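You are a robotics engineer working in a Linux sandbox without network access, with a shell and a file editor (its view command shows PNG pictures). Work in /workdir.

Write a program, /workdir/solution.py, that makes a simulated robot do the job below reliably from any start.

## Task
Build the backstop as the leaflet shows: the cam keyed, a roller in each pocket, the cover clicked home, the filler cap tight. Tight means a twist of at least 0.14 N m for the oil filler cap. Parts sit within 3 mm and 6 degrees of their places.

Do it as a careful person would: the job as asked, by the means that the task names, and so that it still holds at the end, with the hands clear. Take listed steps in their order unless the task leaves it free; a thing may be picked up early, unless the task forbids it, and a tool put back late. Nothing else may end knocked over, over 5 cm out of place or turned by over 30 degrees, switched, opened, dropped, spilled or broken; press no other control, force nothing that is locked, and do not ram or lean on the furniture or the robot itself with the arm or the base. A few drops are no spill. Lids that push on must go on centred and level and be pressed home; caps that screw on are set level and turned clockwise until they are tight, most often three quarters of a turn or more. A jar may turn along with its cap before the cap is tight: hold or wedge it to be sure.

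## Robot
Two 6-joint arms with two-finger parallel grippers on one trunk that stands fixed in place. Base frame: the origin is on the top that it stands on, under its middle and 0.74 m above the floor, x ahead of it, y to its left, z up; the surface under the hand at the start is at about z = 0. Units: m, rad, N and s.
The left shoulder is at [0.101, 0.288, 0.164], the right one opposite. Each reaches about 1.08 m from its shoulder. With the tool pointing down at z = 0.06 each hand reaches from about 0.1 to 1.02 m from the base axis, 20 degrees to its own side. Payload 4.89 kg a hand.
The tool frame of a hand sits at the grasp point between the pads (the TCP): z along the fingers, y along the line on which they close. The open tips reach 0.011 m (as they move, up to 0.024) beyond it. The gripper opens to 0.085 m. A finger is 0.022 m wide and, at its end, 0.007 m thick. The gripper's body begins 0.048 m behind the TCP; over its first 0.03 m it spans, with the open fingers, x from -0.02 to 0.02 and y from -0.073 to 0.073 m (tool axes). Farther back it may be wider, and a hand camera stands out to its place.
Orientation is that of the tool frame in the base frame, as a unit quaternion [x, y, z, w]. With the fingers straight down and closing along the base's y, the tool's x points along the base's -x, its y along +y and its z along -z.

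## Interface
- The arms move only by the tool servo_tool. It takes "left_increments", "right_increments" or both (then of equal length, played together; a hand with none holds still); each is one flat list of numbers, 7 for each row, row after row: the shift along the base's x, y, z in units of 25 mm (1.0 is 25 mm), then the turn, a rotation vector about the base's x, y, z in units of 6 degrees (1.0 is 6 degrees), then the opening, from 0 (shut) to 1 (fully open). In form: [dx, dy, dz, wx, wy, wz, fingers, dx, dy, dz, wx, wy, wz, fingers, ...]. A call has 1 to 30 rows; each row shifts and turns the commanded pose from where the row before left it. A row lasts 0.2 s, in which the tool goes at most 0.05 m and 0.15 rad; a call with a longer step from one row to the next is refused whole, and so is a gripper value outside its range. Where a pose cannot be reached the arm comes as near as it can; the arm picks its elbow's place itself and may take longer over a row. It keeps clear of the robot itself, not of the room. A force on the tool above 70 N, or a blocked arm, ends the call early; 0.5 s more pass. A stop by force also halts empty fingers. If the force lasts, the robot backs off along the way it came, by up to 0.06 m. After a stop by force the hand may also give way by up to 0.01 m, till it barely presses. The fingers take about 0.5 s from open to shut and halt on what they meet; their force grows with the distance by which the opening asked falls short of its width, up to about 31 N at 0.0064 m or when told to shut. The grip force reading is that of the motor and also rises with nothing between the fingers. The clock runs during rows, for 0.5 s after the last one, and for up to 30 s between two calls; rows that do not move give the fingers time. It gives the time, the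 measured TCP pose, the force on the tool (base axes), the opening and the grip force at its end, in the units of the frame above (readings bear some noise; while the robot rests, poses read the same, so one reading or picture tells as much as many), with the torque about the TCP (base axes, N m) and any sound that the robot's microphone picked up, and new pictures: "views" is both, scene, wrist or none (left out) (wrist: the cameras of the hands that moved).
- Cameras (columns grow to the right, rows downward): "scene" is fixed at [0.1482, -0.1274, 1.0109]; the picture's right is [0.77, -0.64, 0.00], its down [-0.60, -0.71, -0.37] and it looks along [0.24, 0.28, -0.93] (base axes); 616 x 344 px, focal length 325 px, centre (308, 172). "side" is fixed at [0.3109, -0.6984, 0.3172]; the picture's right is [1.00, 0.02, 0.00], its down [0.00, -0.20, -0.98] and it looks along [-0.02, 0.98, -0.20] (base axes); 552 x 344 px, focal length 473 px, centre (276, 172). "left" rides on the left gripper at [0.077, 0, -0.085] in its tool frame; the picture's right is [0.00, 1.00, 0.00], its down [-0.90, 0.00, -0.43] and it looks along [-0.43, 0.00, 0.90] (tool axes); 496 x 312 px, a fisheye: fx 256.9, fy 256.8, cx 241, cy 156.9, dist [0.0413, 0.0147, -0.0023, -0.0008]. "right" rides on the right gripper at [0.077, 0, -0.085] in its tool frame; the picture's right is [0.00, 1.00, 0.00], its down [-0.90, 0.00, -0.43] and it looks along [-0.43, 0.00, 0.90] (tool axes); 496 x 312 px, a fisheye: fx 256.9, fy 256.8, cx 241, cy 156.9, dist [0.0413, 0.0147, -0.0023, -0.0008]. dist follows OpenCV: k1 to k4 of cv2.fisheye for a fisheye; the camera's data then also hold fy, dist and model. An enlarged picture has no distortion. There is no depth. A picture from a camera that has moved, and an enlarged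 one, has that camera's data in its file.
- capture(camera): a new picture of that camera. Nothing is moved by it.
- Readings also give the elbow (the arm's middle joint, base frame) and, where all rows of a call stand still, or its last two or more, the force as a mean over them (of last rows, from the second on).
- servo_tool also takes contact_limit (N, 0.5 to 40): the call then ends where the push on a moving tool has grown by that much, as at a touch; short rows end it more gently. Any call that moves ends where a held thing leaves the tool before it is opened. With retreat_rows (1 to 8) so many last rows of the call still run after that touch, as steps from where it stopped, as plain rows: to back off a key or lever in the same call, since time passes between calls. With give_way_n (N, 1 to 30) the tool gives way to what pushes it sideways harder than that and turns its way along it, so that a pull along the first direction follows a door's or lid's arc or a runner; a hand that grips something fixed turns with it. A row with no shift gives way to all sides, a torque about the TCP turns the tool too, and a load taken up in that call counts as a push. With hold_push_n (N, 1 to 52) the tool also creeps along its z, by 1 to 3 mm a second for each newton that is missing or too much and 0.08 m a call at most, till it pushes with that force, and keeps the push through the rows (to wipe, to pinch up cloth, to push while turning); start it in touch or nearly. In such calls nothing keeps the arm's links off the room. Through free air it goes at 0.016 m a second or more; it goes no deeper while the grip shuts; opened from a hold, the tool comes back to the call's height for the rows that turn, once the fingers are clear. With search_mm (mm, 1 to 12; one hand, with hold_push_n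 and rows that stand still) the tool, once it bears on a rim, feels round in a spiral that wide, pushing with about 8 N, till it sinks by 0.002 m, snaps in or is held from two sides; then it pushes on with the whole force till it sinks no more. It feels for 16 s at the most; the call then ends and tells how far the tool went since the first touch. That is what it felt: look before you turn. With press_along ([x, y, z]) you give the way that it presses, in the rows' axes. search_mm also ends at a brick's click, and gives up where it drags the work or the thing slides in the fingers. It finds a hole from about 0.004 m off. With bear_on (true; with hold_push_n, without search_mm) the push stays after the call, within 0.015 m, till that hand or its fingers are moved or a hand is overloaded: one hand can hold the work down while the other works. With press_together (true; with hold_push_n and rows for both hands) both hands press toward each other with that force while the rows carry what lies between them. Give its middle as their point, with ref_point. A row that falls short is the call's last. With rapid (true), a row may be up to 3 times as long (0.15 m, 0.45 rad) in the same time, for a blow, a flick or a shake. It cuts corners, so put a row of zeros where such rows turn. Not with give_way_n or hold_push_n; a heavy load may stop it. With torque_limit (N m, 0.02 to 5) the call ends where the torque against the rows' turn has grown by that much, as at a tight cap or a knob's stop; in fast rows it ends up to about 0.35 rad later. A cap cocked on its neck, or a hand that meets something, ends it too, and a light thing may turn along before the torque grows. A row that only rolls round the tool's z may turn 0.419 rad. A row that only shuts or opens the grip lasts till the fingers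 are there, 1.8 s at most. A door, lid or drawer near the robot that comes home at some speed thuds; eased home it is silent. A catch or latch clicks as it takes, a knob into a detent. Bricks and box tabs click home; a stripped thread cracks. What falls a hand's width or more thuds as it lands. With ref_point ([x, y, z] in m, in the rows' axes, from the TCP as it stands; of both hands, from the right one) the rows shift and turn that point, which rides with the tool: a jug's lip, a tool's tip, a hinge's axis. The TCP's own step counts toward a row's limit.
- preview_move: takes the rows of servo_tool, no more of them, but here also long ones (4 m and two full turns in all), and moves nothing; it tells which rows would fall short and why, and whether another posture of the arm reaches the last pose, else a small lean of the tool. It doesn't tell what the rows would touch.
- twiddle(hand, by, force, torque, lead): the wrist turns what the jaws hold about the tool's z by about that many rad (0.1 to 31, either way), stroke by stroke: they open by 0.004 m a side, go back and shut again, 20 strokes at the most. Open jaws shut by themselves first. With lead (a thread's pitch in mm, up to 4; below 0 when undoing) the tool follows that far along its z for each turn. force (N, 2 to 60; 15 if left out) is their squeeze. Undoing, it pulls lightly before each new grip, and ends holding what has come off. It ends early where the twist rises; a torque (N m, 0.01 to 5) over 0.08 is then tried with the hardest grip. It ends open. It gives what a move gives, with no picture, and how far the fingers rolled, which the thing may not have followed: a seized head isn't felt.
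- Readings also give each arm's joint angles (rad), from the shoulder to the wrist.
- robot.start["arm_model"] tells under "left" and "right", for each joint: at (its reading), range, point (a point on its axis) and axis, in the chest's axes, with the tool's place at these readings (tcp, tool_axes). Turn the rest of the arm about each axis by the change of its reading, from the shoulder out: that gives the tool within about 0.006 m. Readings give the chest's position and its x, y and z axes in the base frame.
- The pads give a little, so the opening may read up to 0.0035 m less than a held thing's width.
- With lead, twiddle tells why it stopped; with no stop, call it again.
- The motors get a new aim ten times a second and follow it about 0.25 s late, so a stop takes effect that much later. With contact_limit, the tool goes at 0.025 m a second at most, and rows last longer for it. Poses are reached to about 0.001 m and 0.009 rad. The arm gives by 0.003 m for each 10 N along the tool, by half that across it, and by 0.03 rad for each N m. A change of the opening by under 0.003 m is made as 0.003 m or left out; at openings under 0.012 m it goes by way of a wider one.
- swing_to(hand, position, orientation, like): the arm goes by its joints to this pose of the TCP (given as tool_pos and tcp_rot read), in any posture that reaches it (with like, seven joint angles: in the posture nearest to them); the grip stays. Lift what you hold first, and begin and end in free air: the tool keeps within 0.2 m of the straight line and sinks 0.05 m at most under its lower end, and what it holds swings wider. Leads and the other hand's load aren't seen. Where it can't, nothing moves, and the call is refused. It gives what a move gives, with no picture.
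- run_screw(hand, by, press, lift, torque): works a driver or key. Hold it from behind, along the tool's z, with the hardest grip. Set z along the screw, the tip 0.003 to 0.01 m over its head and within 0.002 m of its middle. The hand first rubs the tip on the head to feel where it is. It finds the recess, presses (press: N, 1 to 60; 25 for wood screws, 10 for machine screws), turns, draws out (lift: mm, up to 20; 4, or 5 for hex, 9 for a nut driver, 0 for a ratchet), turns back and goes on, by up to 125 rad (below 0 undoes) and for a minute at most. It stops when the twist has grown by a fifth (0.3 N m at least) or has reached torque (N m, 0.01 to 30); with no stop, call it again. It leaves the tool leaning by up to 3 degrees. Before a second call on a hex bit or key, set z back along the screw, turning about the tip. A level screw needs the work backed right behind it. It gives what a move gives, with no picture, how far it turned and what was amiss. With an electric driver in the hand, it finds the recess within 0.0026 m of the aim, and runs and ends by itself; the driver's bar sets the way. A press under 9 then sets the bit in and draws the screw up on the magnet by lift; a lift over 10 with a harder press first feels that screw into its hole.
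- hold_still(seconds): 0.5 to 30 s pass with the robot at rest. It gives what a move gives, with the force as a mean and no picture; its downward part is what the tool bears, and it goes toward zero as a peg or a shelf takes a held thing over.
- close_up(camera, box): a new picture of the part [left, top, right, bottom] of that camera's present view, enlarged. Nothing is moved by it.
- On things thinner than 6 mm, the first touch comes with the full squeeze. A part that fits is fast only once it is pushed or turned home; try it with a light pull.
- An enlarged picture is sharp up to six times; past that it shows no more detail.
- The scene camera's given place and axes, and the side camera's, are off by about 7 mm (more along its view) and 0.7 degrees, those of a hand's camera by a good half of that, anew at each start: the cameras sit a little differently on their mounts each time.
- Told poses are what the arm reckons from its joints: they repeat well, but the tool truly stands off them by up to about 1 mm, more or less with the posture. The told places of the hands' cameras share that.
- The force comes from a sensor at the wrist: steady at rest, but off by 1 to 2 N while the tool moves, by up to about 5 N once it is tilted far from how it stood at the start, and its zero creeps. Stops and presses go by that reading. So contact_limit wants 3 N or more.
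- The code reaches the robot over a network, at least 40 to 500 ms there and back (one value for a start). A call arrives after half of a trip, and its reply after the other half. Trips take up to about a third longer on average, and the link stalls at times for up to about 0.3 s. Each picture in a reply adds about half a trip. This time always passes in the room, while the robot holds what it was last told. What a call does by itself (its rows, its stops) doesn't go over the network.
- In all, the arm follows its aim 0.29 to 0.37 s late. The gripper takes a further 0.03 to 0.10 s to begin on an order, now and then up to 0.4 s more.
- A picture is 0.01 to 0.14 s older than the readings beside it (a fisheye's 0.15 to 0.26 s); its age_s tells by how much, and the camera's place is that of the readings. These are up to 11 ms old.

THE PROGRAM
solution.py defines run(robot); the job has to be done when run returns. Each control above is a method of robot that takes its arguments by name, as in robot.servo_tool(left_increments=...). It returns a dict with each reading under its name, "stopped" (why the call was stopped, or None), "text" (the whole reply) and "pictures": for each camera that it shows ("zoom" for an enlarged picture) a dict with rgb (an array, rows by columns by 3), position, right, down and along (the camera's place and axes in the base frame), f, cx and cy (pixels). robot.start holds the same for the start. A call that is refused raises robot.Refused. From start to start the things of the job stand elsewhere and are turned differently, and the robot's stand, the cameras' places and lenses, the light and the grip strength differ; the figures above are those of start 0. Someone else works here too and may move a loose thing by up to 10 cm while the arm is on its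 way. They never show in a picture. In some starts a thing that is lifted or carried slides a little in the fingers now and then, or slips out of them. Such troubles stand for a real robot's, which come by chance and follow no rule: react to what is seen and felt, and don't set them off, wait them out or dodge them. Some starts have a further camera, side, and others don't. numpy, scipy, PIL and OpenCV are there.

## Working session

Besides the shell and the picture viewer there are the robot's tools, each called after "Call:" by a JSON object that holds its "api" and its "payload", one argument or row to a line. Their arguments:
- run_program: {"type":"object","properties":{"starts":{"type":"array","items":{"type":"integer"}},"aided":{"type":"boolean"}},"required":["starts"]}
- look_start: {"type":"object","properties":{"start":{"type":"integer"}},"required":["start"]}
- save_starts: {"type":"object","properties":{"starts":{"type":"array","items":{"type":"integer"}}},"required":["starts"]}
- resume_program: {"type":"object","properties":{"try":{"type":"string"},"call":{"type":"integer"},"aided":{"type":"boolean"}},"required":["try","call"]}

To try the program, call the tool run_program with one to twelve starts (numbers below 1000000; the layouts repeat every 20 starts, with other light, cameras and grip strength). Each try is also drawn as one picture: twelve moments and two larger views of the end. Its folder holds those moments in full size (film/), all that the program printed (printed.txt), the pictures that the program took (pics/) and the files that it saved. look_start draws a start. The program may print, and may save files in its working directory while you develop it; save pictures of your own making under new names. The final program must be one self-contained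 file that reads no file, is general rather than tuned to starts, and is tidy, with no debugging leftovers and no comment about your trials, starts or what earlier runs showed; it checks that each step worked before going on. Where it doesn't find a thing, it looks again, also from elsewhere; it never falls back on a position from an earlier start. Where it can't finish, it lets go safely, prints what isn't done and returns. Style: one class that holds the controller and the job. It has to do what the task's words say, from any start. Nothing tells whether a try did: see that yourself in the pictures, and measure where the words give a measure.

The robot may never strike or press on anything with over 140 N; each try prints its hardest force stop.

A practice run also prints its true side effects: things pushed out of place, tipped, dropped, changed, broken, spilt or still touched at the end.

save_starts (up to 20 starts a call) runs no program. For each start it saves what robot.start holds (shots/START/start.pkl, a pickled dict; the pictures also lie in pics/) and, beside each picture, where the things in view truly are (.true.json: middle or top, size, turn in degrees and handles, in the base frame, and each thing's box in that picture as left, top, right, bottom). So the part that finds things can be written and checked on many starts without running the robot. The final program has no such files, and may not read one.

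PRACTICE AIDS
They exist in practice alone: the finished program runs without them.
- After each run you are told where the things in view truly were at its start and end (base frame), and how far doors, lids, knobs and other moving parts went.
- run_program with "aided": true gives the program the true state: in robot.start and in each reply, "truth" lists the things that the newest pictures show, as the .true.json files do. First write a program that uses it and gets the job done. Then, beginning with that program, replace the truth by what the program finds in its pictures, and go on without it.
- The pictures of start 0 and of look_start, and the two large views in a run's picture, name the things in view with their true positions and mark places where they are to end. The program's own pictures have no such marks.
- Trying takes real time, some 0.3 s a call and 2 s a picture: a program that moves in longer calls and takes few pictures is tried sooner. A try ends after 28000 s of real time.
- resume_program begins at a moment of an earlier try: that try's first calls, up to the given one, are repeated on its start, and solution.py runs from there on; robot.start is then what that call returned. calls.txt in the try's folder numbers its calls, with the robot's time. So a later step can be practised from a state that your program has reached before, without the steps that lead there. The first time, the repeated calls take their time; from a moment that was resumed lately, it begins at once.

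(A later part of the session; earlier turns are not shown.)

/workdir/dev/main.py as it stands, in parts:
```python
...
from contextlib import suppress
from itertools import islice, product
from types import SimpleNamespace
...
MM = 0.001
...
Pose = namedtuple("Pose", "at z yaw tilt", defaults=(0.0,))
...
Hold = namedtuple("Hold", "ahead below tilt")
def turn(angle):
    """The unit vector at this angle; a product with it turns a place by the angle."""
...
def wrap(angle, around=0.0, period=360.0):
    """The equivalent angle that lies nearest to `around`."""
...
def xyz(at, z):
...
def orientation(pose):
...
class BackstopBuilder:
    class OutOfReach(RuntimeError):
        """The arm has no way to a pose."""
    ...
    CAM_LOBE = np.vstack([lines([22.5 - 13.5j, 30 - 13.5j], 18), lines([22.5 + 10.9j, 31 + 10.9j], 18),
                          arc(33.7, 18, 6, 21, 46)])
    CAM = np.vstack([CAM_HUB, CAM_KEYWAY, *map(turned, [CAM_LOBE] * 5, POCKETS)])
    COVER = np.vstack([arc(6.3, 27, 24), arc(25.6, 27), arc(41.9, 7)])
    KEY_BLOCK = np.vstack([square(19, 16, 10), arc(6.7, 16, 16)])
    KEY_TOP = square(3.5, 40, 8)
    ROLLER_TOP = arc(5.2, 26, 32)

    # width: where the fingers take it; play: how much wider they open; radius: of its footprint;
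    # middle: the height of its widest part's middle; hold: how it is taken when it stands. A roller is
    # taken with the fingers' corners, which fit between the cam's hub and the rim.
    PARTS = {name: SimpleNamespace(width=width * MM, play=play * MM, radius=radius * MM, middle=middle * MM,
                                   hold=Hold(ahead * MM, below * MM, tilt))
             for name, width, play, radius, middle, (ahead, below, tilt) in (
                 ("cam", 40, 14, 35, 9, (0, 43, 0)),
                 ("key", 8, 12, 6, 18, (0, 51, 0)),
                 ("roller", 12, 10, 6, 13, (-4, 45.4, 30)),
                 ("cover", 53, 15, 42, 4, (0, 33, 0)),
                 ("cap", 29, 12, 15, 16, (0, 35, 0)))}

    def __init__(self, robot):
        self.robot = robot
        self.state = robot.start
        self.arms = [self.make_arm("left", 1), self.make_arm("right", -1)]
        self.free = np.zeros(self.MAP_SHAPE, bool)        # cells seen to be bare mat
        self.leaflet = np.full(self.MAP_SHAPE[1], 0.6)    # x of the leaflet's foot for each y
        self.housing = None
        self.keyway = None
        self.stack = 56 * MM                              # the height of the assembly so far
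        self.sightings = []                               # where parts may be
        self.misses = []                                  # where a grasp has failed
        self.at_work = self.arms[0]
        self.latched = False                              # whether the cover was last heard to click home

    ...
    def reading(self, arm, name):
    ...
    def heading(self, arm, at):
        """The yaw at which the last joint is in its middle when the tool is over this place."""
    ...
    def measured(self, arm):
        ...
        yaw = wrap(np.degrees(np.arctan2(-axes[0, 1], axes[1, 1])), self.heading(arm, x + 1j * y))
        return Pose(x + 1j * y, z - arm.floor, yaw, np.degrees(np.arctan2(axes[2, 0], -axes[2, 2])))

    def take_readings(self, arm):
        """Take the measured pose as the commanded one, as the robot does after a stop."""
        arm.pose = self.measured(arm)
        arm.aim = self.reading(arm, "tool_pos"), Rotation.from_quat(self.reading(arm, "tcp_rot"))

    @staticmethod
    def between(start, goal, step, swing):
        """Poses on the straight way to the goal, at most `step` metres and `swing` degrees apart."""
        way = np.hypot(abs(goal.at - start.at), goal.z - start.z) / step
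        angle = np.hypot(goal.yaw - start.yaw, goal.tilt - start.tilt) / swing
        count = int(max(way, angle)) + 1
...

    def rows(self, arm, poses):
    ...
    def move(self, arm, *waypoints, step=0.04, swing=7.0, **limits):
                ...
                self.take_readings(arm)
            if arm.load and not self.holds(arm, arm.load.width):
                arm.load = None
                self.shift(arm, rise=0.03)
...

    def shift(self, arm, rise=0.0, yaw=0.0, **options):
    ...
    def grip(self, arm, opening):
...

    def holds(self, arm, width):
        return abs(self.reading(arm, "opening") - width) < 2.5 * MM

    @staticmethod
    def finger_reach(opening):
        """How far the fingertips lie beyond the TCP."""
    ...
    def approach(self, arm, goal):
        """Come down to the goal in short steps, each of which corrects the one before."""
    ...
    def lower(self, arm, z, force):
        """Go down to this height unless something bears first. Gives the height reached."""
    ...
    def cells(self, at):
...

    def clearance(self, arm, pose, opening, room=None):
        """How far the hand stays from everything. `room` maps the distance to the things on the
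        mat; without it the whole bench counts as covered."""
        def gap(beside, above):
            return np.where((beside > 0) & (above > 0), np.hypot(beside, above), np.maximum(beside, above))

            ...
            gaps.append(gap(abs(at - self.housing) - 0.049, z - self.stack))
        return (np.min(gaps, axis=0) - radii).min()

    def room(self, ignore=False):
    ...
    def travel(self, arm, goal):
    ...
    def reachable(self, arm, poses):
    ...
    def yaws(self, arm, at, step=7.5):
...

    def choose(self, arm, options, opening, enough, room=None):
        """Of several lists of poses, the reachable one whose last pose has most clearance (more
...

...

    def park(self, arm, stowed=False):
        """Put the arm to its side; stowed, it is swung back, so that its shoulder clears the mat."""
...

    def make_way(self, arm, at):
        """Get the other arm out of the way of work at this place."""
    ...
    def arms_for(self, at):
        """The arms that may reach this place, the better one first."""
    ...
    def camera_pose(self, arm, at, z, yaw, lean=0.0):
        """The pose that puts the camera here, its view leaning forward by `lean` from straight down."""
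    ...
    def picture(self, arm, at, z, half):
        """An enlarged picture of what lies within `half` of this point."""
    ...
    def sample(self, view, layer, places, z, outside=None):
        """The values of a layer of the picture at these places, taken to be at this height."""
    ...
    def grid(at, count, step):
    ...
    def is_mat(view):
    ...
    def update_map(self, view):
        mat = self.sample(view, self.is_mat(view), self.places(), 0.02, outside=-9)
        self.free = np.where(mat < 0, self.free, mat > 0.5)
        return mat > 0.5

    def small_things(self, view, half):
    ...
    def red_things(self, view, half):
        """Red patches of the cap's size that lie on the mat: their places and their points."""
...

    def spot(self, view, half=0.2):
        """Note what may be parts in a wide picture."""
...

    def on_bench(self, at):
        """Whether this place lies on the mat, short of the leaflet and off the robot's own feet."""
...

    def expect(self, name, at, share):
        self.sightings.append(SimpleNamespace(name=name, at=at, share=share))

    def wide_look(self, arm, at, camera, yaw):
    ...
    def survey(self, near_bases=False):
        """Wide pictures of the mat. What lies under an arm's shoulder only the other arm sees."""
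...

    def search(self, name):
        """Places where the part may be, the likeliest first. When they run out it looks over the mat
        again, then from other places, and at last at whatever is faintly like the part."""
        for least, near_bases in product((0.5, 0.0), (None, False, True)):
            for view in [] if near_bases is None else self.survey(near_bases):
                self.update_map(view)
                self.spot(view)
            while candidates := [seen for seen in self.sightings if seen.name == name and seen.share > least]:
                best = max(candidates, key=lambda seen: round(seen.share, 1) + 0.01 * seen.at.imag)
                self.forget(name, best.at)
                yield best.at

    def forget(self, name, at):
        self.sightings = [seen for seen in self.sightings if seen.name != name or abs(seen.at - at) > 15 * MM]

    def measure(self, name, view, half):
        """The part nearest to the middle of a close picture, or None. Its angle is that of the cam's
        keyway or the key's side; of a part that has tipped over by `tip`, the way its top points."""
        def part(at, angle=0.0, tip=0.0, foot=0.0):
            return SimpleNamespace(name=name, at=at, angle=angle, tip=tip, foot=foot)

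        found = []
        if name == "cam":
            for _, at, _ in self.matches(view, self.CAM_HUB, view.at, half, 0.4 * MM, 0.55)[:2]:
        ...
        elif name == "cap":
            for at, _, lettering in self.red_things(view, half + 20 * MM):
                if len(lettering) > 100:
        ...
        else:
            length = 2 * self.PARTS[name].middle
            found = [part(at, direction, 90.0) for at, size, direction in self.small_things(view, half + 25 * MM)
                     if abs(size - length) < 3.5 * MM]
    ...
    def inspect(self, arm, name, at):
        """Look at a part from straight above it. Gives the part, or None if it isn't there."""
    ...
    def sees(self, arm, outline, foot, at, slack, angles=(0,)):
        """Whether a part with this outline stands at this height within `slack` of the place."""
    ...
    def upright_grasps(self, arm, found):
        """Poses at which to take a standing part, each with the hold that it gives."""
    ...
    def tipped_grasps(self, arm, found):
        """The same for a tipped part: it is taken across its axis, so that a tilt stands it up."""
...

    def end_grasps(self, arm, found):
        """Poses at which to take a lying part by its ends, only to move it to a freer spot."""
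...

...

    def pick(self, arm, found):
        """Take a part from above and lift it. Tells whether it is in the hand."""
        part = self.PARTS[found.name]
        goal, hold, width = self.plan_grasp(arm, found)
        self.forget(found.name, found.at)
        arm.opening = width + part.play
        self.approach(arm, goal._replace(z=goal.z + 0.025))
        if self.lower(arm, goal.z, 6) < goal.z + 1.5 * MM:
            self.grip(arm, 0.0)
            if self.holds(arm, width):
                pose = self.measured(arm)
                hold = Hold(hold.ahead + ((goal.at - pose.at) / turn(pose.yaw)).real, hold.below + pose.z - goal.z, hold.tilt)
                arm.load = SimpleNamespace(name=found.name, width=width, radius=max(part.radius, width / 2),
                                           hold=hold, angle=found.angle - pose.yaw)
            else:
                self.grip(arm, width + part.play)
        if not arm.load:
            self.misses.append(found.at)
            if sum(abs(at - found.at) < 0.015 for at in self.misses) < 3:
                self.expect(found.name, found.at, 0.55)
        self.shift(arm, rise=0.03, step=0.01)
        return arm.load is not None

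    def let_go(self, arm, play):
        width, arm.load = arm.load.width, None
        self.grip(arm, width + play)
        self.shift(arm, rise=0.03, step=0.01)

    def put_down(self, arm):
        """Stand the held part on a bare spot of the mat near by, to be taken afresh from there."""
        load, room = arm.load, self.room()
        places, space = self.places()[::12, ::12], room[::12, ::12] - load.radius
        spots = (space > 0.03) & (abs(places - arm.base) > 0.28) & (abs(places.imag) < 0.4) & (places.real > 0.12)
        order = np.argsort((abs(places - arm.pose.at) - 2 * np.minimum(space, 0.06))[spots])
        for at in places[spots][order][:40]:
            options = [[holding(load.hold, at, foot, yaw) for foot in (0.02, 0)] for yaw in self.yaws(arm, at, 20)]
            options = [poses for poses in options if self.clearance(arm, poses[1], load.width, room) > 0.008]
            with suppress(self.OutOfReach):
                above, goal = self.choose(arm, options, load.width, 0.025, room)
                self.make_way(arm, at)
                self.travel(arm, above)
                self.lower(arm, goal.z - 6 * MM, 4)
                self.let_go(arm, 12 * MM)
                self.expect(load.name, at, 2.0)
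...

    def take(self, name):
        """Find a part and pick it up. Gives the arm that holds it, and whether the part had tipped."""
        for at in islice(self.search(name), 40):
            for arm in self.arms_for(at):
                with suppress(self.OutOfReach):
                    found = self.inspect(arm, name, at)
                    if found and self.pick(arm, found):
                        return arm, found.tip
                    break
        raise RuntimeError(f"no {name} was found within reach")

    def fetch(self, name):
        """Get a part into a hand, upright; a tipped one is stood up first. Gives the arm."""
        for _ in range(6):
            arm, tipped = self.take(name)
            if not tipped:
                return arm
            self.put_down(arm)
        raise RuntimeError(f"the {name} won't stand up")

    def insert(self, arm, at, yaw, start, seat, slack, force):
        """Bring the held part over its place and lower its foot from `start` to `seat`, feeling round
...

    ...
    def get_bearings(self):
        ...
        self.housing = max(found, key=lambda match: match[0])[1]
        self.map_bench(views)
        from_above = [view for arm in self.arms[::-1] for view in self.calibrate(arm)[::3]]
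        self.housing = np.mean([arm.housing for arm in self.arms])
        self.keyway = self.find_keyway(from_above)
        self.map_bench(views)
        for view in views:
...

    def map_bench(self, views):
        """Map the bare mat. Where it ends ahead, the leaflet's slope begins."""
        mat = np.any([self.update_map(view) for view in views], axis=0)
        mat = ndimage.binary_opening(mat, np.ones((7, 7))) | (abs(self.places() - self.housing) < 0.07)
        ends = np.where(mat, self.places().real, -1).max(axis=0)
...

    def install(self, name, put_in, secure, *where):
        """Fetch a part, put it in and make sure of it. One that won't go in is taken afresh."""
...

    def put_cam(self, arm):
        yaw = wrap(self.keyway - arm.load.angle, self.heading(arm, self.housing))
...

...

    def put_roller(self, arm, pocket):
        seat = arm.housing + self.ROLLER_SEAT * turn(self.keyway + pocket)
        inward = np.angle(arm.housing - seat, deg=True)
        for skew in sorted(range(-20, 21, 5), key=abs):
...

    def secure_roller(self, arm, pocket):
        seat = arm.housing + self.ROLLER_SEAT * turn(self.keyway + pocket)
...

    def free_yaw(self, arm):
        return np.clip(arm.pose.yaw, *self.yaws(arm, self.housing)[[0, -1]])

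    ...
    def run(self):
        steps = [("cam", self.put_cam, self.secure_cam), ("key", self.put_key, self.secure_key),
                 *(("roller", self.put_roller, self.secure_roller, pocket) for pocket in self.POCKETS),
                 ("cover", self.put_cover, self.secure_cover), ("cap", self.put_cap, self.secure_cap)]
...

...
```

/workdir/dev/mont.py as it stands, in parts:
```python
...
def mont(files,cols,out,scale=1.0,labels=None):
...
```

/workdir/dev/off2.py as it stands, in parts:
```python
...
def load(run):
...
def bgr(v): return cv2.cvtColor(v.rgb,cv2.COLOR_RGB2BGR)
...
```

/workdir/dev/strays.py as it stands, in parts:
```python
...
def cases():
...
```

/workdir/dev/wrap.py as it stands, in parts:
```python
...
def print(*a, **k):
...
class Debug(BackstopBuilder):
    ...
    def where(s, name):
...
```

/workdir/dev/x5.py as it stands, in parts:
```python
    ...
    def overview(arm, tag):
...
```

```bash
cd /workdir/runs; for s in 400 401 402 403 404 405 406 407 408 409; do echo == $s; grep -v preview 034_start$s/log.txt | grep -E "DROPPED|truth|tighten|screw|False|STOP|pop|Not done|put_down" | grep -v "STOP servo_tool: contact\|STOP servo_tool: .*touch" | cut -c1-170 | head -24; done
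```

```text
== 400
[98] t=174 pick cam False yaw -94 tilt 0 open 0.0539
   [210] 357.2 STOP servo_tool: stopped in row 8 (left hand): the held thing left the tool; the commanded pose is now the 
[211] t=358 DROPPED at (352.2,103.0) 145
      truth clutch roller from housing (-58.9,27.8) r 65 z 0.023 tilt 0 yaw -1.0
[219] t=368 sees False None
Not done: roller, cover, cap (no roller was found within reach).
== 401
   [225] 328.0 STOP servo_tool: stopped in row 24 (left hand): the held thing left the tool; the commanded pose is now the
[226] t=329 DROPPED at (293.9,86.4) 145
      truth clutch roller from housing (-140.1,-40.0) r 146 z 0.006 tilt 90 yaw -69.0
[234] t=337 sees False None
[344] t=506 pick roller False yaw -69 tilt 0 open 0.036
   [406] 625.3 STOP servo_tool: stopped in row 17 (left hand): the held thing left the tool; the commanded pose is now the
[407] t=626 DROPPED at (216.2,73.8) 117
      truth clutch roller from housing (-156.1,-12.0) r 157 z 0.006 tilt 90 yaw -97.0
[415] t=634 sees False None
[483] t=739 put_down (140.0,20.0) yaw -60 tilt 50 foot -0.4
   [562] 851.1 STOP servo_tool: stopped in row 24 (right hand): the held thing left the tool; the commanded pose is now th
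[563] t=852 DROPPED at (330.9,-26.8) 154
      truth oil filler cap from housing (25.9,-304.0) r 305 z 0.015 tilt 90 yaw -115.0
Not done: cap (no cap was found within reach).
== 402
[356] t=540 screw False 103.2 1.2 270 0.04
[376] t=580 screw False 102.7 1.3 270 0.03
[389] t=607 screw False 102.0 1.0 270 0.03
   [402] 632.5 STOP servo_tool: stopped in row 30 (right hand): the torque grew by the amount asked; the commanded pose is
[402] t=632 screw True 102.3 1.2 251 -0.11
[419] t=655 tighten 0.257 24 0.29 [-1.  -1.3  6.5]
== 403
[311] t=511 pick cover False yaw 3 tilt 0 open 0.0687
[409] t=678 screw False 104.6 1.3 270 0.02
[429] t=717 screw False 101.9 1.3 270 0.02
[442] t=746 screw False 102.5 1.6 270 0.03
   [455] 770.3 STOP servo_tool: stopped in row 30 (right hand): the torque grew by the amount asked; the commanded pose is
[455] t=770 screw True 102.3 1.4 251 -0.14
[472] t=795 tighten 0.253 24 0.3 [ 0.4 -1.1  5.1]
== 404
[127] t=196 pick key False yaw 0 tilt 0 open 0.0198
   [259] 383.4 STOP servo_tool: stopped in row 20 (right hand): the held thing left the tool; the commanded pose is now th
[260] t=384 DROPPED at (363.6,56.9) 145
      truth clutch roller from housing (-58.4,-45.9) r 74 z 0.016 tilt 91 yaw -93.0
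[268] t=392 sees False None
   [283] 410.1 STOP servo_tool: stopped in row 3 (right hand): the held thing left the tool; the commanded pose is now the
[284] t=411 DROPPED at (465.1,-240.9) 106
      truth clutch roller from housing (-58.4,-45.9) r 74 z 0.016 tilt 91 yaw -93.0
      truth clutch roller from housing (91.6,-326.9) r 339 z 0.006 tilt 90 yaw 113.0
[292] t=420 sees False None
[380] t=544 put_down (428.0,-292.0) yaw -61 tilt 60 foot 1.1
Not done: roller, cover, cap (no roller was found within reach).
== 405
[98] t=175 pick cam False yaw -86 tilt 0 open 0.0536
[421] t=741 screw False 103.1 1.1 270 0.04
[441] t=784 screw False 101.5 1.1 270 0.05
[454] t=811 screw False 102.0 1.6 270 0.05
   [467] 838.2 STOP servo_tool: stopped in row 30 (left hand): the torque grew by the amount asked; the commanded pose is 
[467] t=838 screw True 102.1 1.4 251 -0.07
[486] t=868 tighten 0.283 32 0.31 [-1.3 -2.2  5. ]
== 406
[335] t=456 insert False foot 63.3 open 0.0524 F [ 0.1  0.3 -1.3]
[342] t=465 put_down (236.0,68.0) yaw -4 tilt 0 foot 3.9
[347] t=470 sees False ('(-2.1,5.3)', 0.0, 0.23)
   [360] 485.0 STOP servo_tool: stopped in row 1 (left hand): the held thing left the tool; the commanded pose is now the 
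[361] t=486 DROPPED at (236.0,69.1) 97
      truth backstop cover from housing (-149.9,-26.7) r 152 z 0.014 tilt 0 yaw 154.0
[369] t=494 sees False ('(-2.9,4.8)', -0.0, 0.31)
[457] t=626 screw False 103.8 1.6 270 0.06
[477] t=664 screw False 102.6 1.4 270 0.05
[490] t=685 screw False 102.4 1.4 270 0.06
   [503] 706.2 STOP servo_tool: stopped in row 30 (left hand): the torque grew by the amount asked; the commanded pose is 
[503] t=706 screw True 101.9 1.2 258 -0.12
[520] t=727 tighten 0.36 24 0.4 [-1.6  0.4  8.4]
== 407
   [95] 140.6 STOP servo_tool: stopped in row 4 (left hand): the held thing left the tool; the commanded pose is now the 
[96] t=142 DROPPED at (75.3,120.3) 102
      truth star cam from housing (-214.9,74.1) r 227 z 0.017 tilt 0 yaw -58.0
[105] t=151 sees False None
[202] t=290 pick key False yaw 0 tilt 0 open 0.0199
   [308] 428.3 STOP servo_tool: stopped in row 6 (right hand): the held thing left the tool; the commanded pose is now the
[309] t=429 DROPPED at (143.9,-100.0) 145
      truth clutch roller from housing (-203.9,-201.9) r 287 z 0.006 tilt 90 yaw -47.0
[317] t=437 sees False None
[444] t=635 put_down (140.0,-100.0) yaw -108 tilt -40 foot 0.8
[653] t=972 screw False 104.1 1.5 270 0.05
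[673] t=1010 screw False 102.4 1.7 270 0.05
[686] t=1031 screw False 102.4 1.5 270 0.06
   [699] 1056.4 STOP servo_tool: stopped in row 30 (right hand): the torque grew by the amount asked; the commanded pose is
[699] t=1056 screw True 103.0 1.4 250 -0.08
[717] t=1079 tighten 0.243 28 0.27 [ 0.2 -2.   5.3]
== 408
[340] t=487 put_down (212.0,-172.0) yaw -109 tilt 9 foot -0.4
[364] t=533 screw False 104.8 1.4 270 0.05
   [384] 569.9 STOP servo_tool: stopped in row 24 (right hand): the torque grew by the amount asked; the commanded pose is
[384] t=570 screw True 101.9 1.0 208 0.0
[407] t=599 tighten 0.037 48 0.04 [-1.3 -0.1  5.3]
[419] t=620 screw False 101.3 1.2 270 0.05
   [432] 644.6 STOP servo_tool: stopped in row 30 (right hand): the torque grew by the amount asked; the commanded pose is
[432] t=645 screw True 102.4 1.2 261 -0.1
[451] t=669 tighten 0.32 32 0.43 [ 0.7 -2.8  4.6]
== 409
[343] t=488 put_down (500.0,236.0) yaw -67 tilt -36 foot 3.3
[366] t=531 screw False 104.1 1.3 270 0.02
[386] t=571 screw False 101.5 1.4 270 0.03
[399] t=596 screw False 102.7 1.5 270 0.02
   [412] 618.6 STOP servo_tool: stopped in row 30 (left hand): the torque grew by the amount asked; the commanded pose is 
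[412] t=619 screw True 102.3 1.5 256 -0.14
[430] t=642 tighten 0.36 28 0.36 [-2.7  0.5  5.2]
```

```bash
cd /workdir/dev; cat off2.py; cat > t40.py <<'E'
from strays import *
ims=[];lab=[]
for s,b,r,n,t in cases():
    at=complex(*t['centre'][:2]); d=(at-b.housing)
    if abs(d)>0.085: continue
    print(s,t['name'][-6:],'r',round(abs(d)*1000,1),'ang',round((np.angle(d,deg=True)-b.keyway)%72),'z',t['centre'][2],'tilt',t['tilt'],t.get('yaw'),t.get('size'))
    if abs(d)<0.05:
        G=b.grid(b.housing,130,0.4*MM)
        ims.append(np.clip(b.sample(n,n.image,G,t['centre'][2])**2-4,0,255).astype(np.uint8)[...,::-1].copy()); lab.append(f"{s} z{t['centre'][2]*1000:.0f} t{t['tilt']}")
mont(ims,4,'/workdir/pics/m1.png',1.2,lab)
print(n.image.shape)
E
python t40.py
```

```text
"""load debug-run views"""
import sys,pickle,glob,time; sys.path.insert(0,'/workdir/dev')
from main import *
from mont import mont
np.set_printoptions(precision=2,suppress=True,linewidth=200)
def load(run):
    run=run if run.startswith('/') else '/workdir/runs/'+run
    d=pickle.load(open(run+'/data.pkl','rb')); s=int(run.split('start')[-1])%20
    st=pickle.load(open(f'/workdir/shots/{s}/start.pkl','rb'))
    b=BackstopBuilder(SimpleNamespace(start=st)); A={a.name:a for a in b.arms}; views=[]
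    for v in d['views']:
        a=A[v['hand']]
        if v['housing'] is not None: a.mount,a.floor,a.housing,a.mat=v['mount'],v['floor'],v['housing'],v['mat']; b.housing=v['housing']; b.keyway=v['keyway']
        w=b.make_view(a,v,np.array(v['tool_pos']),v['at']); w.tag=v['tag']; w.rgb=v['rgb']; w.raw=v; w.n=v['n']; views.append(w)
    return b,views
def bgr(v): return cv2.cvtColor(v.rgb,cv2.COLOR_RGB2BGR)
def draw(b,v,outline,at,angle=0,im=None,col=(0,0,255)):
    im=bgr(v) if im is None else im
    for p in b.project(v,xyz(at+outline[:,0]*turn(angle),outline[:,2])): cv2.circle(im,tuple(np.rint(p*8).astype(int)),8,col,-1,shift=3)
    return im
306 ft key r 83.4 ang 32 z 0.01 tilt 66 -90.0 [0.008, 0.008, 0.036]
306 roller r 55.0 ang 53 z 0.023 tilt 0 148.0 [0.012, 0.012, 0.026]
306 roller r 26.0 ang 4 z 0.054 tilt 37 132.0 [0.012, 0.012, 0.026]
307 roller r 25.6 ang 54 z 0.049 tilt 0 -7.0 [0.012, 0.012, 0.026]
307 roller r 54.8 ang 59 z 0.023 tilt 0 -17.0 [0.012, 0.012, 0.026]
310 roller r 26.9 ang 69 z 0.054 tilt 45 85.0 [0.012, 0.012, 0.026]
310 roller r 44.4 ang 18 z 0.064 tilt 0 -130.0 [0.012, 0.012, 0.026]
310 roller r 53.7 ang 48 z 0.023 tilt 0 -7.0 [0.012, 0.012, 0.026]
311 roller r 65.3 ang 21 z 0.016 tilt 91 -164.0 [0.012, 0.012, 0.026]
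312 roller r 26.1 ang 8 z 0.049 tilt 0 -169.0 [0.012, 0.012, 0.026]
312 roller r 26.3 ang 2 z 0.049 tilt 180 119.0 [0.012, 0.012, 0.026]
313 ft key r 84.9 ang 38 z 0.018 tilt 0 -90.0 [0.008, 0.008, 0.036]
313 roller r 79.0 ang 40 z 0.006 tilt 90 78.0 [0.012, 0.012, 0.026]
313 roller r 29.4 ang 31 z 0.055 tilt 68 -119.0 [0.012, 0.012, 0.026]
314 roller r 58.2 ang 31 z 0.023 tilt 0 -172.0 [0.012, 0.012, 0.026]
314 roller r 26.5 ang 53 z 0.041 tilt 109 30.0 [0.012, 0.012, 0.026]
314 roller r 25.8 ang 70 z 0.054 tilt 40 152.0 [0.012, 0.012, 0.026]
315 roller r 72.0 ang 39 z 0.016 tilt 89 -92.0 [0.012, 0.012, 0.026]
315 roller r 58.2 ang 49 z 0.023 tilt 0 -176.0 [0.012, 0.012, 0.026]
315 roller r 61.8 ang 7 z 0.016 tilt 90 -179.0 [0.012, 0.012, 0.026]
315 roller r 32.1 ang 52 z 0.049 tilt 43 138.0 [0.012, 0.012, 0.026]
315 roller r 26.1 ang 9 z 0.042 tilt 89 80.0 [0.012, 0.012, 0.026]
(496, 496, 3)
```

View /workdir/pics/m1.png

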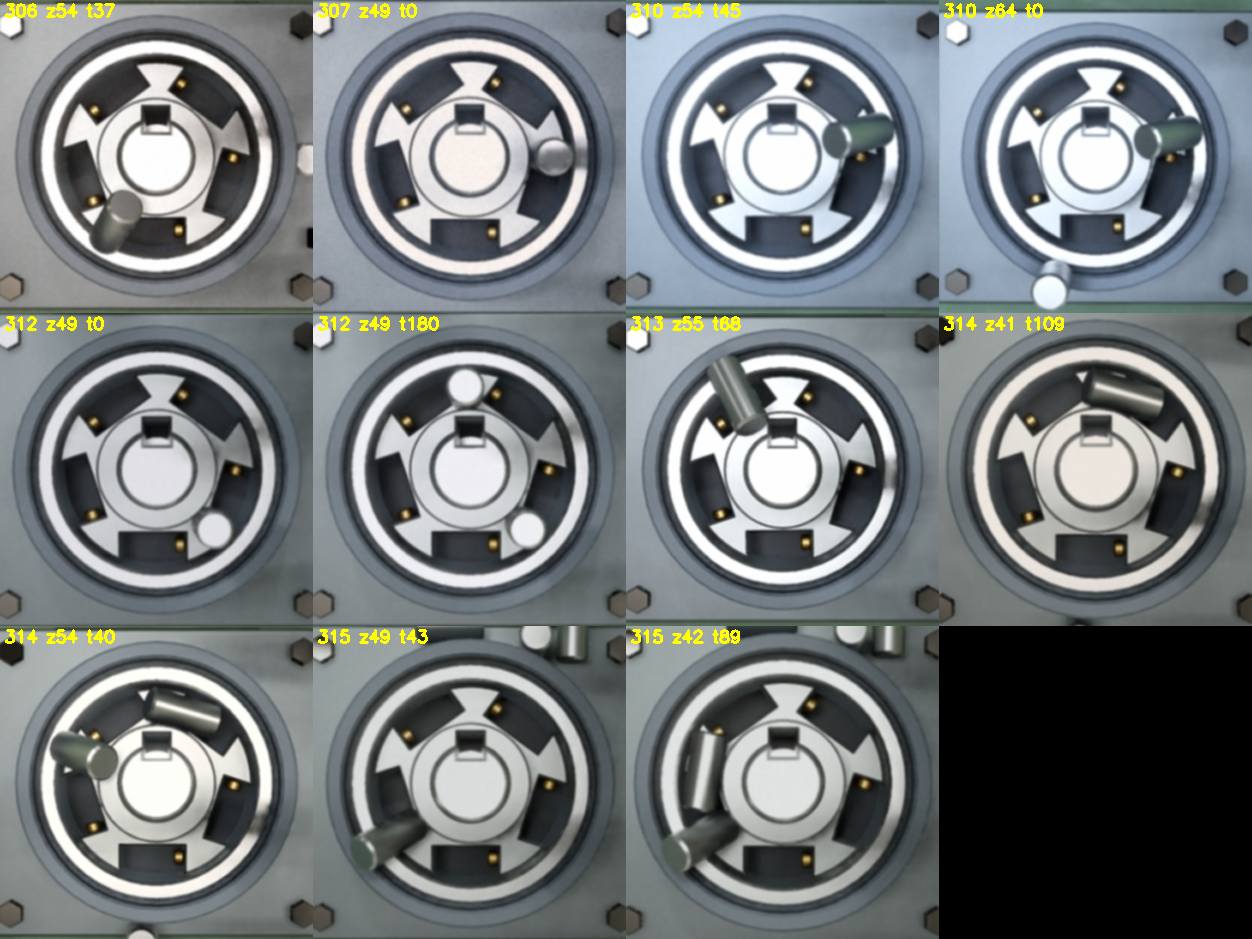

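```bash
cd /workdir/dev; grep -v preview ../runs/034_start401/log.txt | tail -12 | cut -c1-150; cat > t41.py <<'E'
from off2 import *
ims=[];lab=[]
import os
for r in sorted(glob.glob('/workdir/runs/03[2-4]_start*')+glob.glob('/workdir/runs/02*_start*')):
    if not os.path.exists(r+'/data.pkl'): continue
    try: b,views=load(r)
    except Exception as e: continue
    for v in views:
        if v.tag=='cap':
            T=[t for t in (v.raw.get('truth') or []) if 'cap' in t['name']]
            if T and T[0]['tilt']>5 and abs(complex(*T[0]['centre'][:2])-v.at)<0.02:
                ims.append(bgr(v)); lab.append(f"{r[-12:]} {T[0]['tilt']} {T[0]['centre'][2]}")
print(len(ims))
mont(ims[-12:],4,'/workdir/pics/m1.png',0.6,lab[-12:])
E
python t41.py
```

```text
[540] t=818 install cap
[552] t=833 inspect right cap (306.2,-281.8) -> ('(307.2,-289.7)', 0.0, 0.0, 0.0)
[561] t=846 pick cap True yaw 4 tilt 0 open 0.0296
   [562] 851.1 STOP servo_tool: stopped in row 24 (right hand): the held thing left the tool; the commanded pose is now th
[563] t=852 DROPPED at (330.9,-26.8) 154
      truth oil filler cap from housing (25.9,-304.0) r 305 z 0.015 tilt 90 yaw -115.0
[611] t=920 inspect right cap (365.3,-207.1) -> None
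[656] t=1010 inspect right cap (362.5,-207.9) -> None
[697] t=1074 inspect right cap (365.1,-207.3) -> None
[742] t=1164 inspect right cap (362.4,-207.9) -> None
Not done: cap (no cap was found within reach).
[746] t=1171 end
12
```

View /workdir/pics/m1.png

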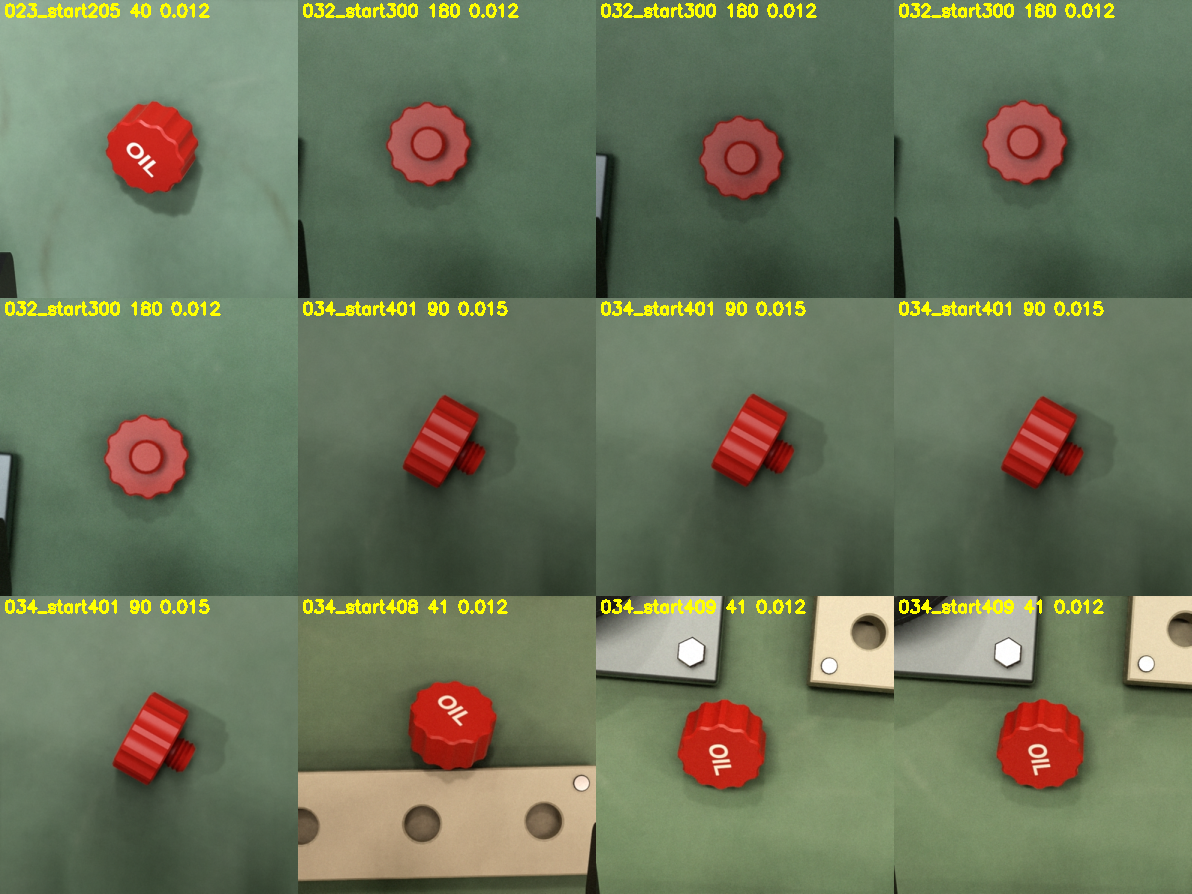

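```bash
cd /workdir/dev; cat > edit1.py <<'E'
s=open('main.py').read()
def rep(a,b,n=1):
    global s
    assert s.count(a)==n,(s.count(a),a)
    s=s.replace(a,b)
def between(a,b,new):
    global s
    i=s.index(a); j=s.index(b,i); s=s[:i]+new+s[j:]

rep('''    # width: where the fingers take it; play: how much wider they open; radius: of its footprint;
    # middle: the height of its widest part's middle; hold: how it is taken when it stands. A roller is
    # taken with the fingers' corners, which fit between the cam's hub and the rim.
    PARTS = {name: SimpleNamespace(width=width * MM, play=play * MM, radius=radius * MM, middle=middle * MM,
                                   hold=Hold(ahead * MM, below * MM, tilt))
             for name, width, play, radius, middle, (ahead, below, tilt) in (
                 ("cam", 40, 14, 35, 9, (0, 43, 0)),
                 ("key", 8, 12, 6, 18, (0, 51, 0)),
                 ("roller", 12, 10, 6, 13, (-4, 45.4, 30)),
                 ("cover", 53, 15, 42, 4, (0, 33, 0)),
                 ("cap", 29, 12, 15, 16, (0, 35, 0)))}
''','''    # width: where the fingers take it; span: the most that they have to span if it has fallen; play: how
    # much wider they open; radius: of its footprint; middle: the height of its widest part's middle;
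    # hold: how it is taken when it stands. A roller is taken with the fingers' corners, which fit
    # between the cam's hub and the rim.
    PARTS = {name: SimpleNamespace(width=width * MM, span=span * MM, play=play * MM, radius=radius * MM,
                                   middle=middle * MM, hold=Hold(ahead * MM, below * MM, tilt))
             for name, width, span, play, radius, middle, (ahead, below, tilt) in (
                 ("cam", 40, 48, 14, 35, 9, (0, 43, 0)),
                 ("key", 8, 36, 12, 6, 18, (0, 51, 0)),
                 ("roller", 12, 28, 10, 6, 13, (-4, 45.4, 30)),
                 ("cover", 53, 60, 15, 42, 4, (0, 33, 0)),
                 ("cap", 29, 32, 12, 15, 16, (0, 35, 0)))}
''')
rep('''        self.free = np.zeros(self.MAP_SHAPE, bool)        # cells seen to be bare mat
''','''        self.free = np.zeros(self.MAP_SHAPE, bool)        # cells last seen to be bare mat
        self.mat = self.free.copy()                       # cells ever seen to be bare mat
''')
rep('''        self.sightings = []                               # where parts may be
        self.misses = []                                  # where a grasp has failed
''','''        self.pockets = list(self.POCKETS)                 # those that are still empty
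        self.first_views = {}                             # the wide pictures before any work
        self.sightings = []                               # where parts may be
        self.misses = []                                  # the place and yaw of each failed grasp
''')
rep('''            if arm.load and not self.holds(arm, arm.load.width):
''','''            if arm.load and self.reading(arm, "opening") < arm.load.least:
''')
rep('''    def holds(self, arm, width):
        return abs(self.reading(arm, "opening") - width) < 2.5 * MM

''','')
rep('''    def clearance(self, arm, pose, opening, room=None):
        """How far the hand stays from everything. `room` maps the distance to the things on the
        mat; without it the whole bench counts as covered."""
''','''    def clearance(self, arm, pose, opening, room=None, fingers=True):
        """How far the hand stays from everything. `room` maps the distance to the things on the
        mat; without it the whole bench counts as covered."""
''')
rep('''        return (np.min(gaps, axis=0) - radii).min()
''','''        return (np.min(gaps, axis=0) - radii)[fingers | (radii > 0.012)].min()

    def ground(self, at):
        """The height of the assembly, the housing's plate, the racks or the mat at these places."""
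        radius = abs(at - self.housing) / MM
        heights = (72, 72, 72, 53, 50.5, 10, 16) if self.latched else (60, 52, 44.5, 44.5, 50.5, 10, 16)
        level = np.take(heights, np.searchsorted([17, 20.5, 27, 42, 48.5, 70], radius)) * MM
        return np.where(self.mat[self.cells(at)] & (radius > 55), 0.0, level)
''')
between('''    def choose(self, arm, options''','''    def park(''','''    def first_reachable(self, arm, options):
        """Of several lists of poses, the first that the arm can follow."""
        refused = []
        for poses in options:
            if all(abs(poses[0].yaw - other.yaw) + abs(poses[0].tilt - other.tilt) > 40 for other in refused):
                if self.reachable(arm, poses):
                    return poses
                refused.append(poses[0])
        raise self.OutOfReach(f"the {arm.name} arm can't get there")

    def choose(self, arm, options, opening, enough, room=None):
        """The reachable option whose last pose has most clearance (more than `enough` doesn't count),
        then least turning."""
        def cost(poses):
            return 1e-6 * abs(poses[0].yaw - arm.pose.yaw) - min(enough, self.clearance(arm, poses[-1], opening, room))

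        return self.first_reachable(arm, sorted(options, key=cost))

''')
rep('''    @staticmethod
    def project(view''','''    def overview(self, arm):
        """A picture of the housing and its plate, always from the same pose."""
        self.make_way(arm, self.housing)
        self.grip(arm, self.FULL_OPENING)
        self.travel(arm, self.camera_pose(arm, self.housing, 0.27, 90 * arm.side))
        return self.picture(arm, self.housing, 0.03, 0.105)

    @staticmethod
    def project(view''')
rep('''        self.free = np.where(mat < 0, self.free, mat > 0.5)
        return mat > 0.5
''','''        self.free = np.where(mat < 0, self.free, mat > 0.5)
        self.mat |= mat > 0.5
''')
rep('''    def spot(self, view, half=0.2):''','''    def strays(self, name, before, after, half):
        """What has turned up between two pictures from one pose and may be this part, the plainest
        first: the places that each covers."""
        part, step, level = self.PARTS[name], 0.7 * MM, 0.03
        places = self.grid(after.at, int(half / step), step)
        old, new = (self.sample(view, view.image, places, level, outside=1) for view in (before, after))
        compared = (np.minimum(old, new).max(axis=2) < 15) & ndimage.binary_erosion((np.minimum(old, new) > 1).all(axis=2))
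        old *= cv2.medianBlur(np.uint8(np.clip(100 * (new / old).mean(axis=2), 0, 255)), 101)[..., None] / 100
        change = np.maximum(new - cv2.dilate(old, None), cv2.erode(old, None) - new).max(axis=2) * compared
        mat = self.sample(after, self.is_mat(after), places, level) > 0.5
        changed = ndimage.binary_closing(change > np.where(mat, 1.5, 0.8), iterations=2 + int(part.radius / (5 * MM)))
        labels, count = ndimage.label(ndimage.binary_opening(ndimage.binary_fill_holes(changed), iterations=3))
        x, y, height = after.tool + after.arm.mount[:3] @ after.axes
        found = []
        for patch in (labels == label for label in range(1, count + 1)):
            if 0.8 < patch.sum() * (step / part.radius) ** 2 < 25 and mat[patch].mean() < 0.8:
                for z in np.arange(0.09, 0, -2 * MM):       # along the line of sight, down to where it rests
                    points = complex(x, y) + (places[patch] - complex(x, y)) * (height - z) / (height - level)
                    if z < self.ground(points.mean()) + 8 * MM:
                        break
                found.append((change[patch].sum(), points))
        return [points for _, points in sorted(found, key=lambda stray: -stray[0])
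                if self.on_bench(points.mean()) and len(self.missed(points.mean())) < 4]

    def spot(self, view, half=0.2):''')
rep('''    def expect(self, name, at, share):
        self.sightings.append(SimpleNamespace(name=name, at=at, share=share))
''','''    def expect(self, name, at, share, points=None):
        self.sightings.append(SimpleNamespace(name=name, at=at, share=share, points=points))

    def missed(self, at):
        """The yaws at which a grasp has failed at this place."""
        return [yaw for place, yaw in self.misses if abs(place - at) < 15 * MM]
''')
between('''    def search(self, name):''','''    def measure(''','''    def search(self, name):
        """Sightings of the part, the likeliest first. When they run out it looks over the mat again,
        also for anything new, then from other places, and at last at whatever is faintly like the part."""
        for least, near_bases in product((0.5, 0.0), (None, False, True, False)):
            for view in [] if near_bases is None else self.survey(near_bases):
                self.update_map(view)
                self.spot(view)
                for points in self.strays(name, self.first_views.get((view.arm.name, view.at), view), view, 0.2):
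                    if abs(points.mean() - self.housing) > 0.055:
                        self.expect(name, points.mean(), 0.51, points)
            while candidates := [seen for seen in self.sightings if seen.name == name and seen.share > least]:
                best = max(candidates, key=lambda seen: round(seen.share, 1) + 0.01 * seen.at.imag)
                patches = [seen.points for seen in self.forget(name, best.at) if seen.points is not None]
                yield best.at, min(patches, key=len, default=None)

    def forget(self, name, at):
        """Strike out the sightings of the part at this place, and give them."""
        near = [seen.name == name and abs(seen.at - at) < 15 * MM for seen in self.sightings]
        struck = list(compress(self.sightings, near))
        self.sightings = list(compress(self.sightings, np.logical_not(near)))
        return struck

''')
rep("from itertools import islice, product","from itertools import compress, islice, product")
between('''            for at, _, lettering in self.red_things(view, half + 20 * MM):''','''        else:
            length = 2''','''            for at, points, lettering in self.red_things(view, half + 20 * MM):
                spread = np.mean((points - at) ** 2) / np.mean(abs(points - at) ** 2)
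                if abs(spread) > 0.2:                   # on its side, with the thread sticking out
                    axis = 1j * np.sqrt(spread / abs(spread))
                    axis *= -np.sign(np.mean(((points - at) / axis).real ** 3))
                    found.append(part(at + 2 * MM * axis, np.angle(axis, deg=True), 90.0))
                elif len(lettering) > 100:
                    corners = cv2.boxPoints(cv2.minAreaRect(np.float32(xyz(lettering / MM, 0)[:, :2])))
                    offset = complex(*corners.mean(axis=0)) * MM - at
                    found.append(part(at, np.angle(offset, deg=True), 41.0) if abs(offset) > 2.5 * MM else part(at))
                else:                                   # on its head: one tilt brings it as far as its side
                    found.append(part(at, self.heading(view.arm, at) + 90, 100.0))
''')
between('''    def end_grasps(''','''    def let_go(''','''    def pick(self, arm, found):
        """Take a part from above and lift it. A tipped one that is hemmed in is only pinched, and so
        is any after two misses. Tells whether it is in the hand."""
        part, misses = self.PARTS[found.name], len(self.missed(found.at))
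        self.forget(found.name, found.at)
        local = (self.places() - found.at) / turn(found.angle)
        if found.tip:
            footprint = (abs(local.real) < part.middle + 3 * MM) & (abs(local.imag) < part.width / 2 + 2.5 * MM)
            grasps = self.tipped_grasps(arm, found)
        else:
            footprint, grasps = abs(local) < part.radius + 3 * MM, self.upright_grasps(arm, found)
        self.mat |= footprint & (found.foot == 0)
        room, opening = self.room(footprint), part.width + part.play
        hemmed_in = bool(found.tip) and max(self.clearance(arm, pose, opening, room) for pose in grasps) < 0
        if hemmed_in != (misses >= 2):
            corners = (part.middle if found.tip else part.width / 2) * np.array([[1], [-1]]) + part.width * np.array([0.5j, -0.5j])
            self.pinch(arm, found.name, found.at + corners.ravel() * turn(found.angle))
        else:
            goal = self.choose(arm, [[pose._replace(z=pose.z + 0.025), pose] for pose in grasps], opening, 0.01, room)[1]
            self.grasp(arm, found, goal, grasps[goal])
        if not arm.load and misses < 3:
            self.expect(found.name, found.at, 0.55)
        return arm.load is not None

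    def grasp(self, arm, found, goal, hold):
        part = self.PARTS[found.name]
        arm.opening = part.width + part.play
        self.approach(arm, goal._replace(z=goal.z + 0.025))
        if self.lower(arm, goal.z, 6) < goal.z + 1.5 * MM:
            self.grip(arm, 0.0)
            if abs(self.reading(arm, "opening") - part.width) < 2.5 * MM:
                pose = self.measured(arm)
                hold = Hold(hold.ahead + ((goal.at - pose.at) / turn(pose.yaw)).real, hold.below + pose.z - goal.z, hold.tilt)
                arm.load = SimpleNamespace(name=found.name, width=part.width, least=part.width - 2.5 * MM, hold=hold,
                                           radius=part.radius, angle=found.angle - pose.yaw, ready=not found.tip)
            else:
                self.grip(arm, part.width + part.play)
        if not arm.load:
            self.misses.append((found.at, goal.yaw))
        self.shift(arm, rise=0.03, step=0.01)

    def plan_pinch(self, arm, name, points):
        """The pose at which the fingers get deepest on both sides of a stray part, and its width there."""
        at, options = points.mean(), []
        edge = np.r_[np.linspace(-12, 12, 7) + 24.5j, 12 + 1j * np.arange(0, 24, 4), -12 + 1j * np.arange(0, 24, 4)] * MM
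        for yaw, tilt in product(self.yaws(arm, at, 15), (0, 35)):
            extent = np.ptp(((points - at) / turn(yaw)).imag)
            width = min(extent, self.PARTS[name].span)
            sweep = np.outer([1, -1], np.linspace(width / 2 - 2 * MM, width / 2 + 14 * MM, 8)).ravel()
            fingers = orientation(Pose(0, 0, yaw, tilt)).apply([(e.real, y, e.imag) for e in edge for y in sweep])
            places, heights = fingers[:, 0] + 1j * fingers[:, 1], fingers[:, 2]
            deepest = places[heights < heights.min() + 0.1 * MM].mean()
            again = sum(abs(wrap(yaw - other, period=180)) < 25 for other in self.missed(at))
            for aside in np.arange(-8, 9, 2) * MM:
                place = at + aside * turn(yaw) - deepest
                pose = Pose(place, (self.ground(place + places) - heights).max() + 0.5 * MM, yaw, tilt)
                cost = pose.z + heights.min() + 0.3 * extent + (0.4 + tilt / 30) * abs(aside) + (tilt / 7 + 8 * again) * MM
                options.append((cost + 2e-6 * abs(yaw - arm.pose.yaw), pose, width))
        widths = {pose: width for _, pose, width in sorted(options, key=lambda option: option[0])}
        clear = ([pose._replace(z=pose.z + 0.045), pose] for pose, width in widths.items()
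                 if self.clearance(arm, pose, width + 12 * MM, self.room(), fingers=False) > 0)
        pose = self.first_reachable(arm, clear)[1]
        return pose, widths[pose]

    def pinch(self, arm, name, points):
        """Take hold of a stray part anyhow, only to move it to a free spot. Tells whether it is in the hand."""
        goal, width = self.plan_pinch(arm, name, points)
        arm.opening = opening = width + 12 * MM
        self.approach(arm, goal._replace(z=goal.z + 0.045))
        if self.lower(arm, goal.z, 5) > goal.z + 1.5 * MM:
            self.shift(arm, rise=self.finger_reach(width) - self.finger_reach(opening) + self.LEAST_SHIFT)
        self.grip(arm, 0.0)
        stuck = self.reading(arm, "opening") < 4 * MM or self.shift(arm, rise=0.04, step=5 * MM, contact_limit=20)
        if stuck or self.reading(arm, "opening") < 4 * MM:
            self.misses.append((points.mean(), goal.yaw))
            self.grip(arm, opening)
            self.shift(arm, rise=0.04, step=0.01)
        else:
            arm.load = SimpleNamespace(name=name, width=self.reading(arm, "opening"), least=4 * MM, ready=False,
                                       hold=Hold(0.0, 0.05, goal.tilt), radius=max(self.PARTS[name].radius, 0.018))
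        return arm.load is not None

''')
rep("                self.lower(arm, goal.z - 6 * MM, 4)\n","                self.lower(arm, goal.z - 0.035, 4)\n")
between('''    def take(self, name):''','''    def insert(''','''    def take(self, name):
        """Find a part and pick it up. Gives the arm that holds it."""
        for at, points in islice(self.search(name), 40):
            for arm in self.arms_for(at):
                with suppress(self.OutOfReach):
                    found = self.inspect(arm, name, at)
                    if self.pick(arm, found) if found else points is not None and self.pinch(arm, name, points):
                        return arm
                    break
        raise RuntimeError(f"no {name} was found within reach")

    def fetch(self, name):
        """Get a part into a hand, upright; one that has fallen is stood up first. Gives the arm."""
        for _ in range(8):
            arm = self.take(name)
            if arm.load.ready:
                return arm
            self.put_down(arm)
        raise RuntimeError(f"the {name} won't stand up")

''')
rep('''        self.map_bench(views)
        for view in views:
            self.spot(view)
''','''        self.map_bench(views)
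        for view in views:
            self.first_views[view.arm.name, view.at] = view
            self.spot(view)
''')
rep('''        mat = np.any([self.update_map(view) for view in views], axis=0)
        mat = ndimage.binary_opening(mat, np.ones((7, 7)))''','''        self.mat[:] = False
        for view in views:
            self.update_map(view)
        mat = ndimage.binary_opening(self.mat, np.ones((7, 7)))''')
between('''    def install(''','''    def put_cam(''','''    def install(self, name, put_in, secure):
        """Fetch a part, put it in and make sure of it. One that won't go in is taken afresh."""
        before, self.misses = self.overview(self.at_work), []
        for _ in range(8):
            with suppress(self.Dropped):
                arm = self.fetch(name)
                put_in(arm)
                if arm.load:
                    self.put_down(arm)
                elif secure(arm):
                    return
            self.clear_housing(name, before)
            if secure(self.at_work):
                return
        raise RuntimeError(f"the {name} didn't go in")

    def clear_housing(self, name, before):
        """Move a part that has fallen onto the housing or its plate to a free spot."""
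        arm = before.arm
        for _ in range(6):
            strays = self.strays(name, before, self.overview(arm), 0.1)
            strays = [points for points in strays if np.mean(self.ground(points) > 0) > 0.1]
            if not strays:
                return
            with suppress(self.Dropped, self.OutOfReach):
                if self.pinch(arm, name, strays[0]):
                    self.put_down(arm)
                    return self.make_way(arm, self.housing)

''')
between('''    def put_roller(''','''        inward = ''','''    def roller_seat(self, arm, pocket):
        return arm.housing + self.ROLLER_SEAT * turn(self.keyway + pocket)

    def put_roller(self, arm):
        self.pockets.sort(key=lambda pocket: abs(self.roller_seat(arm, pocket) - arm.pose.at))
        seat = self.roller_seat(arm, self.pockets[0])
''')
between('''    def secure_roller(''','''    def free_yaw(''','''    def secure_roller(self, arm):
        for pocket in self.pockets:
            if self.sees(arm, self.ROLLER_TOP, 18.5 * MM, self.roller_seat(arm, pocket), 3 * MM):
                self.pockets.remove(pocket)
                return True
        return False

''')
rep('''*(("roller", self.put_roller, self.secure_roller, pocket) for pocket in self.POCKETS),''','''*[("roller", self.put_roller, self.secure_roller)] * len(self.POCKETS),''')
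open('main.py','w').write(s)
E
python edit1.py && python -m py_compile main.py && wc -l main.py
```

```text
1195 main.py
```

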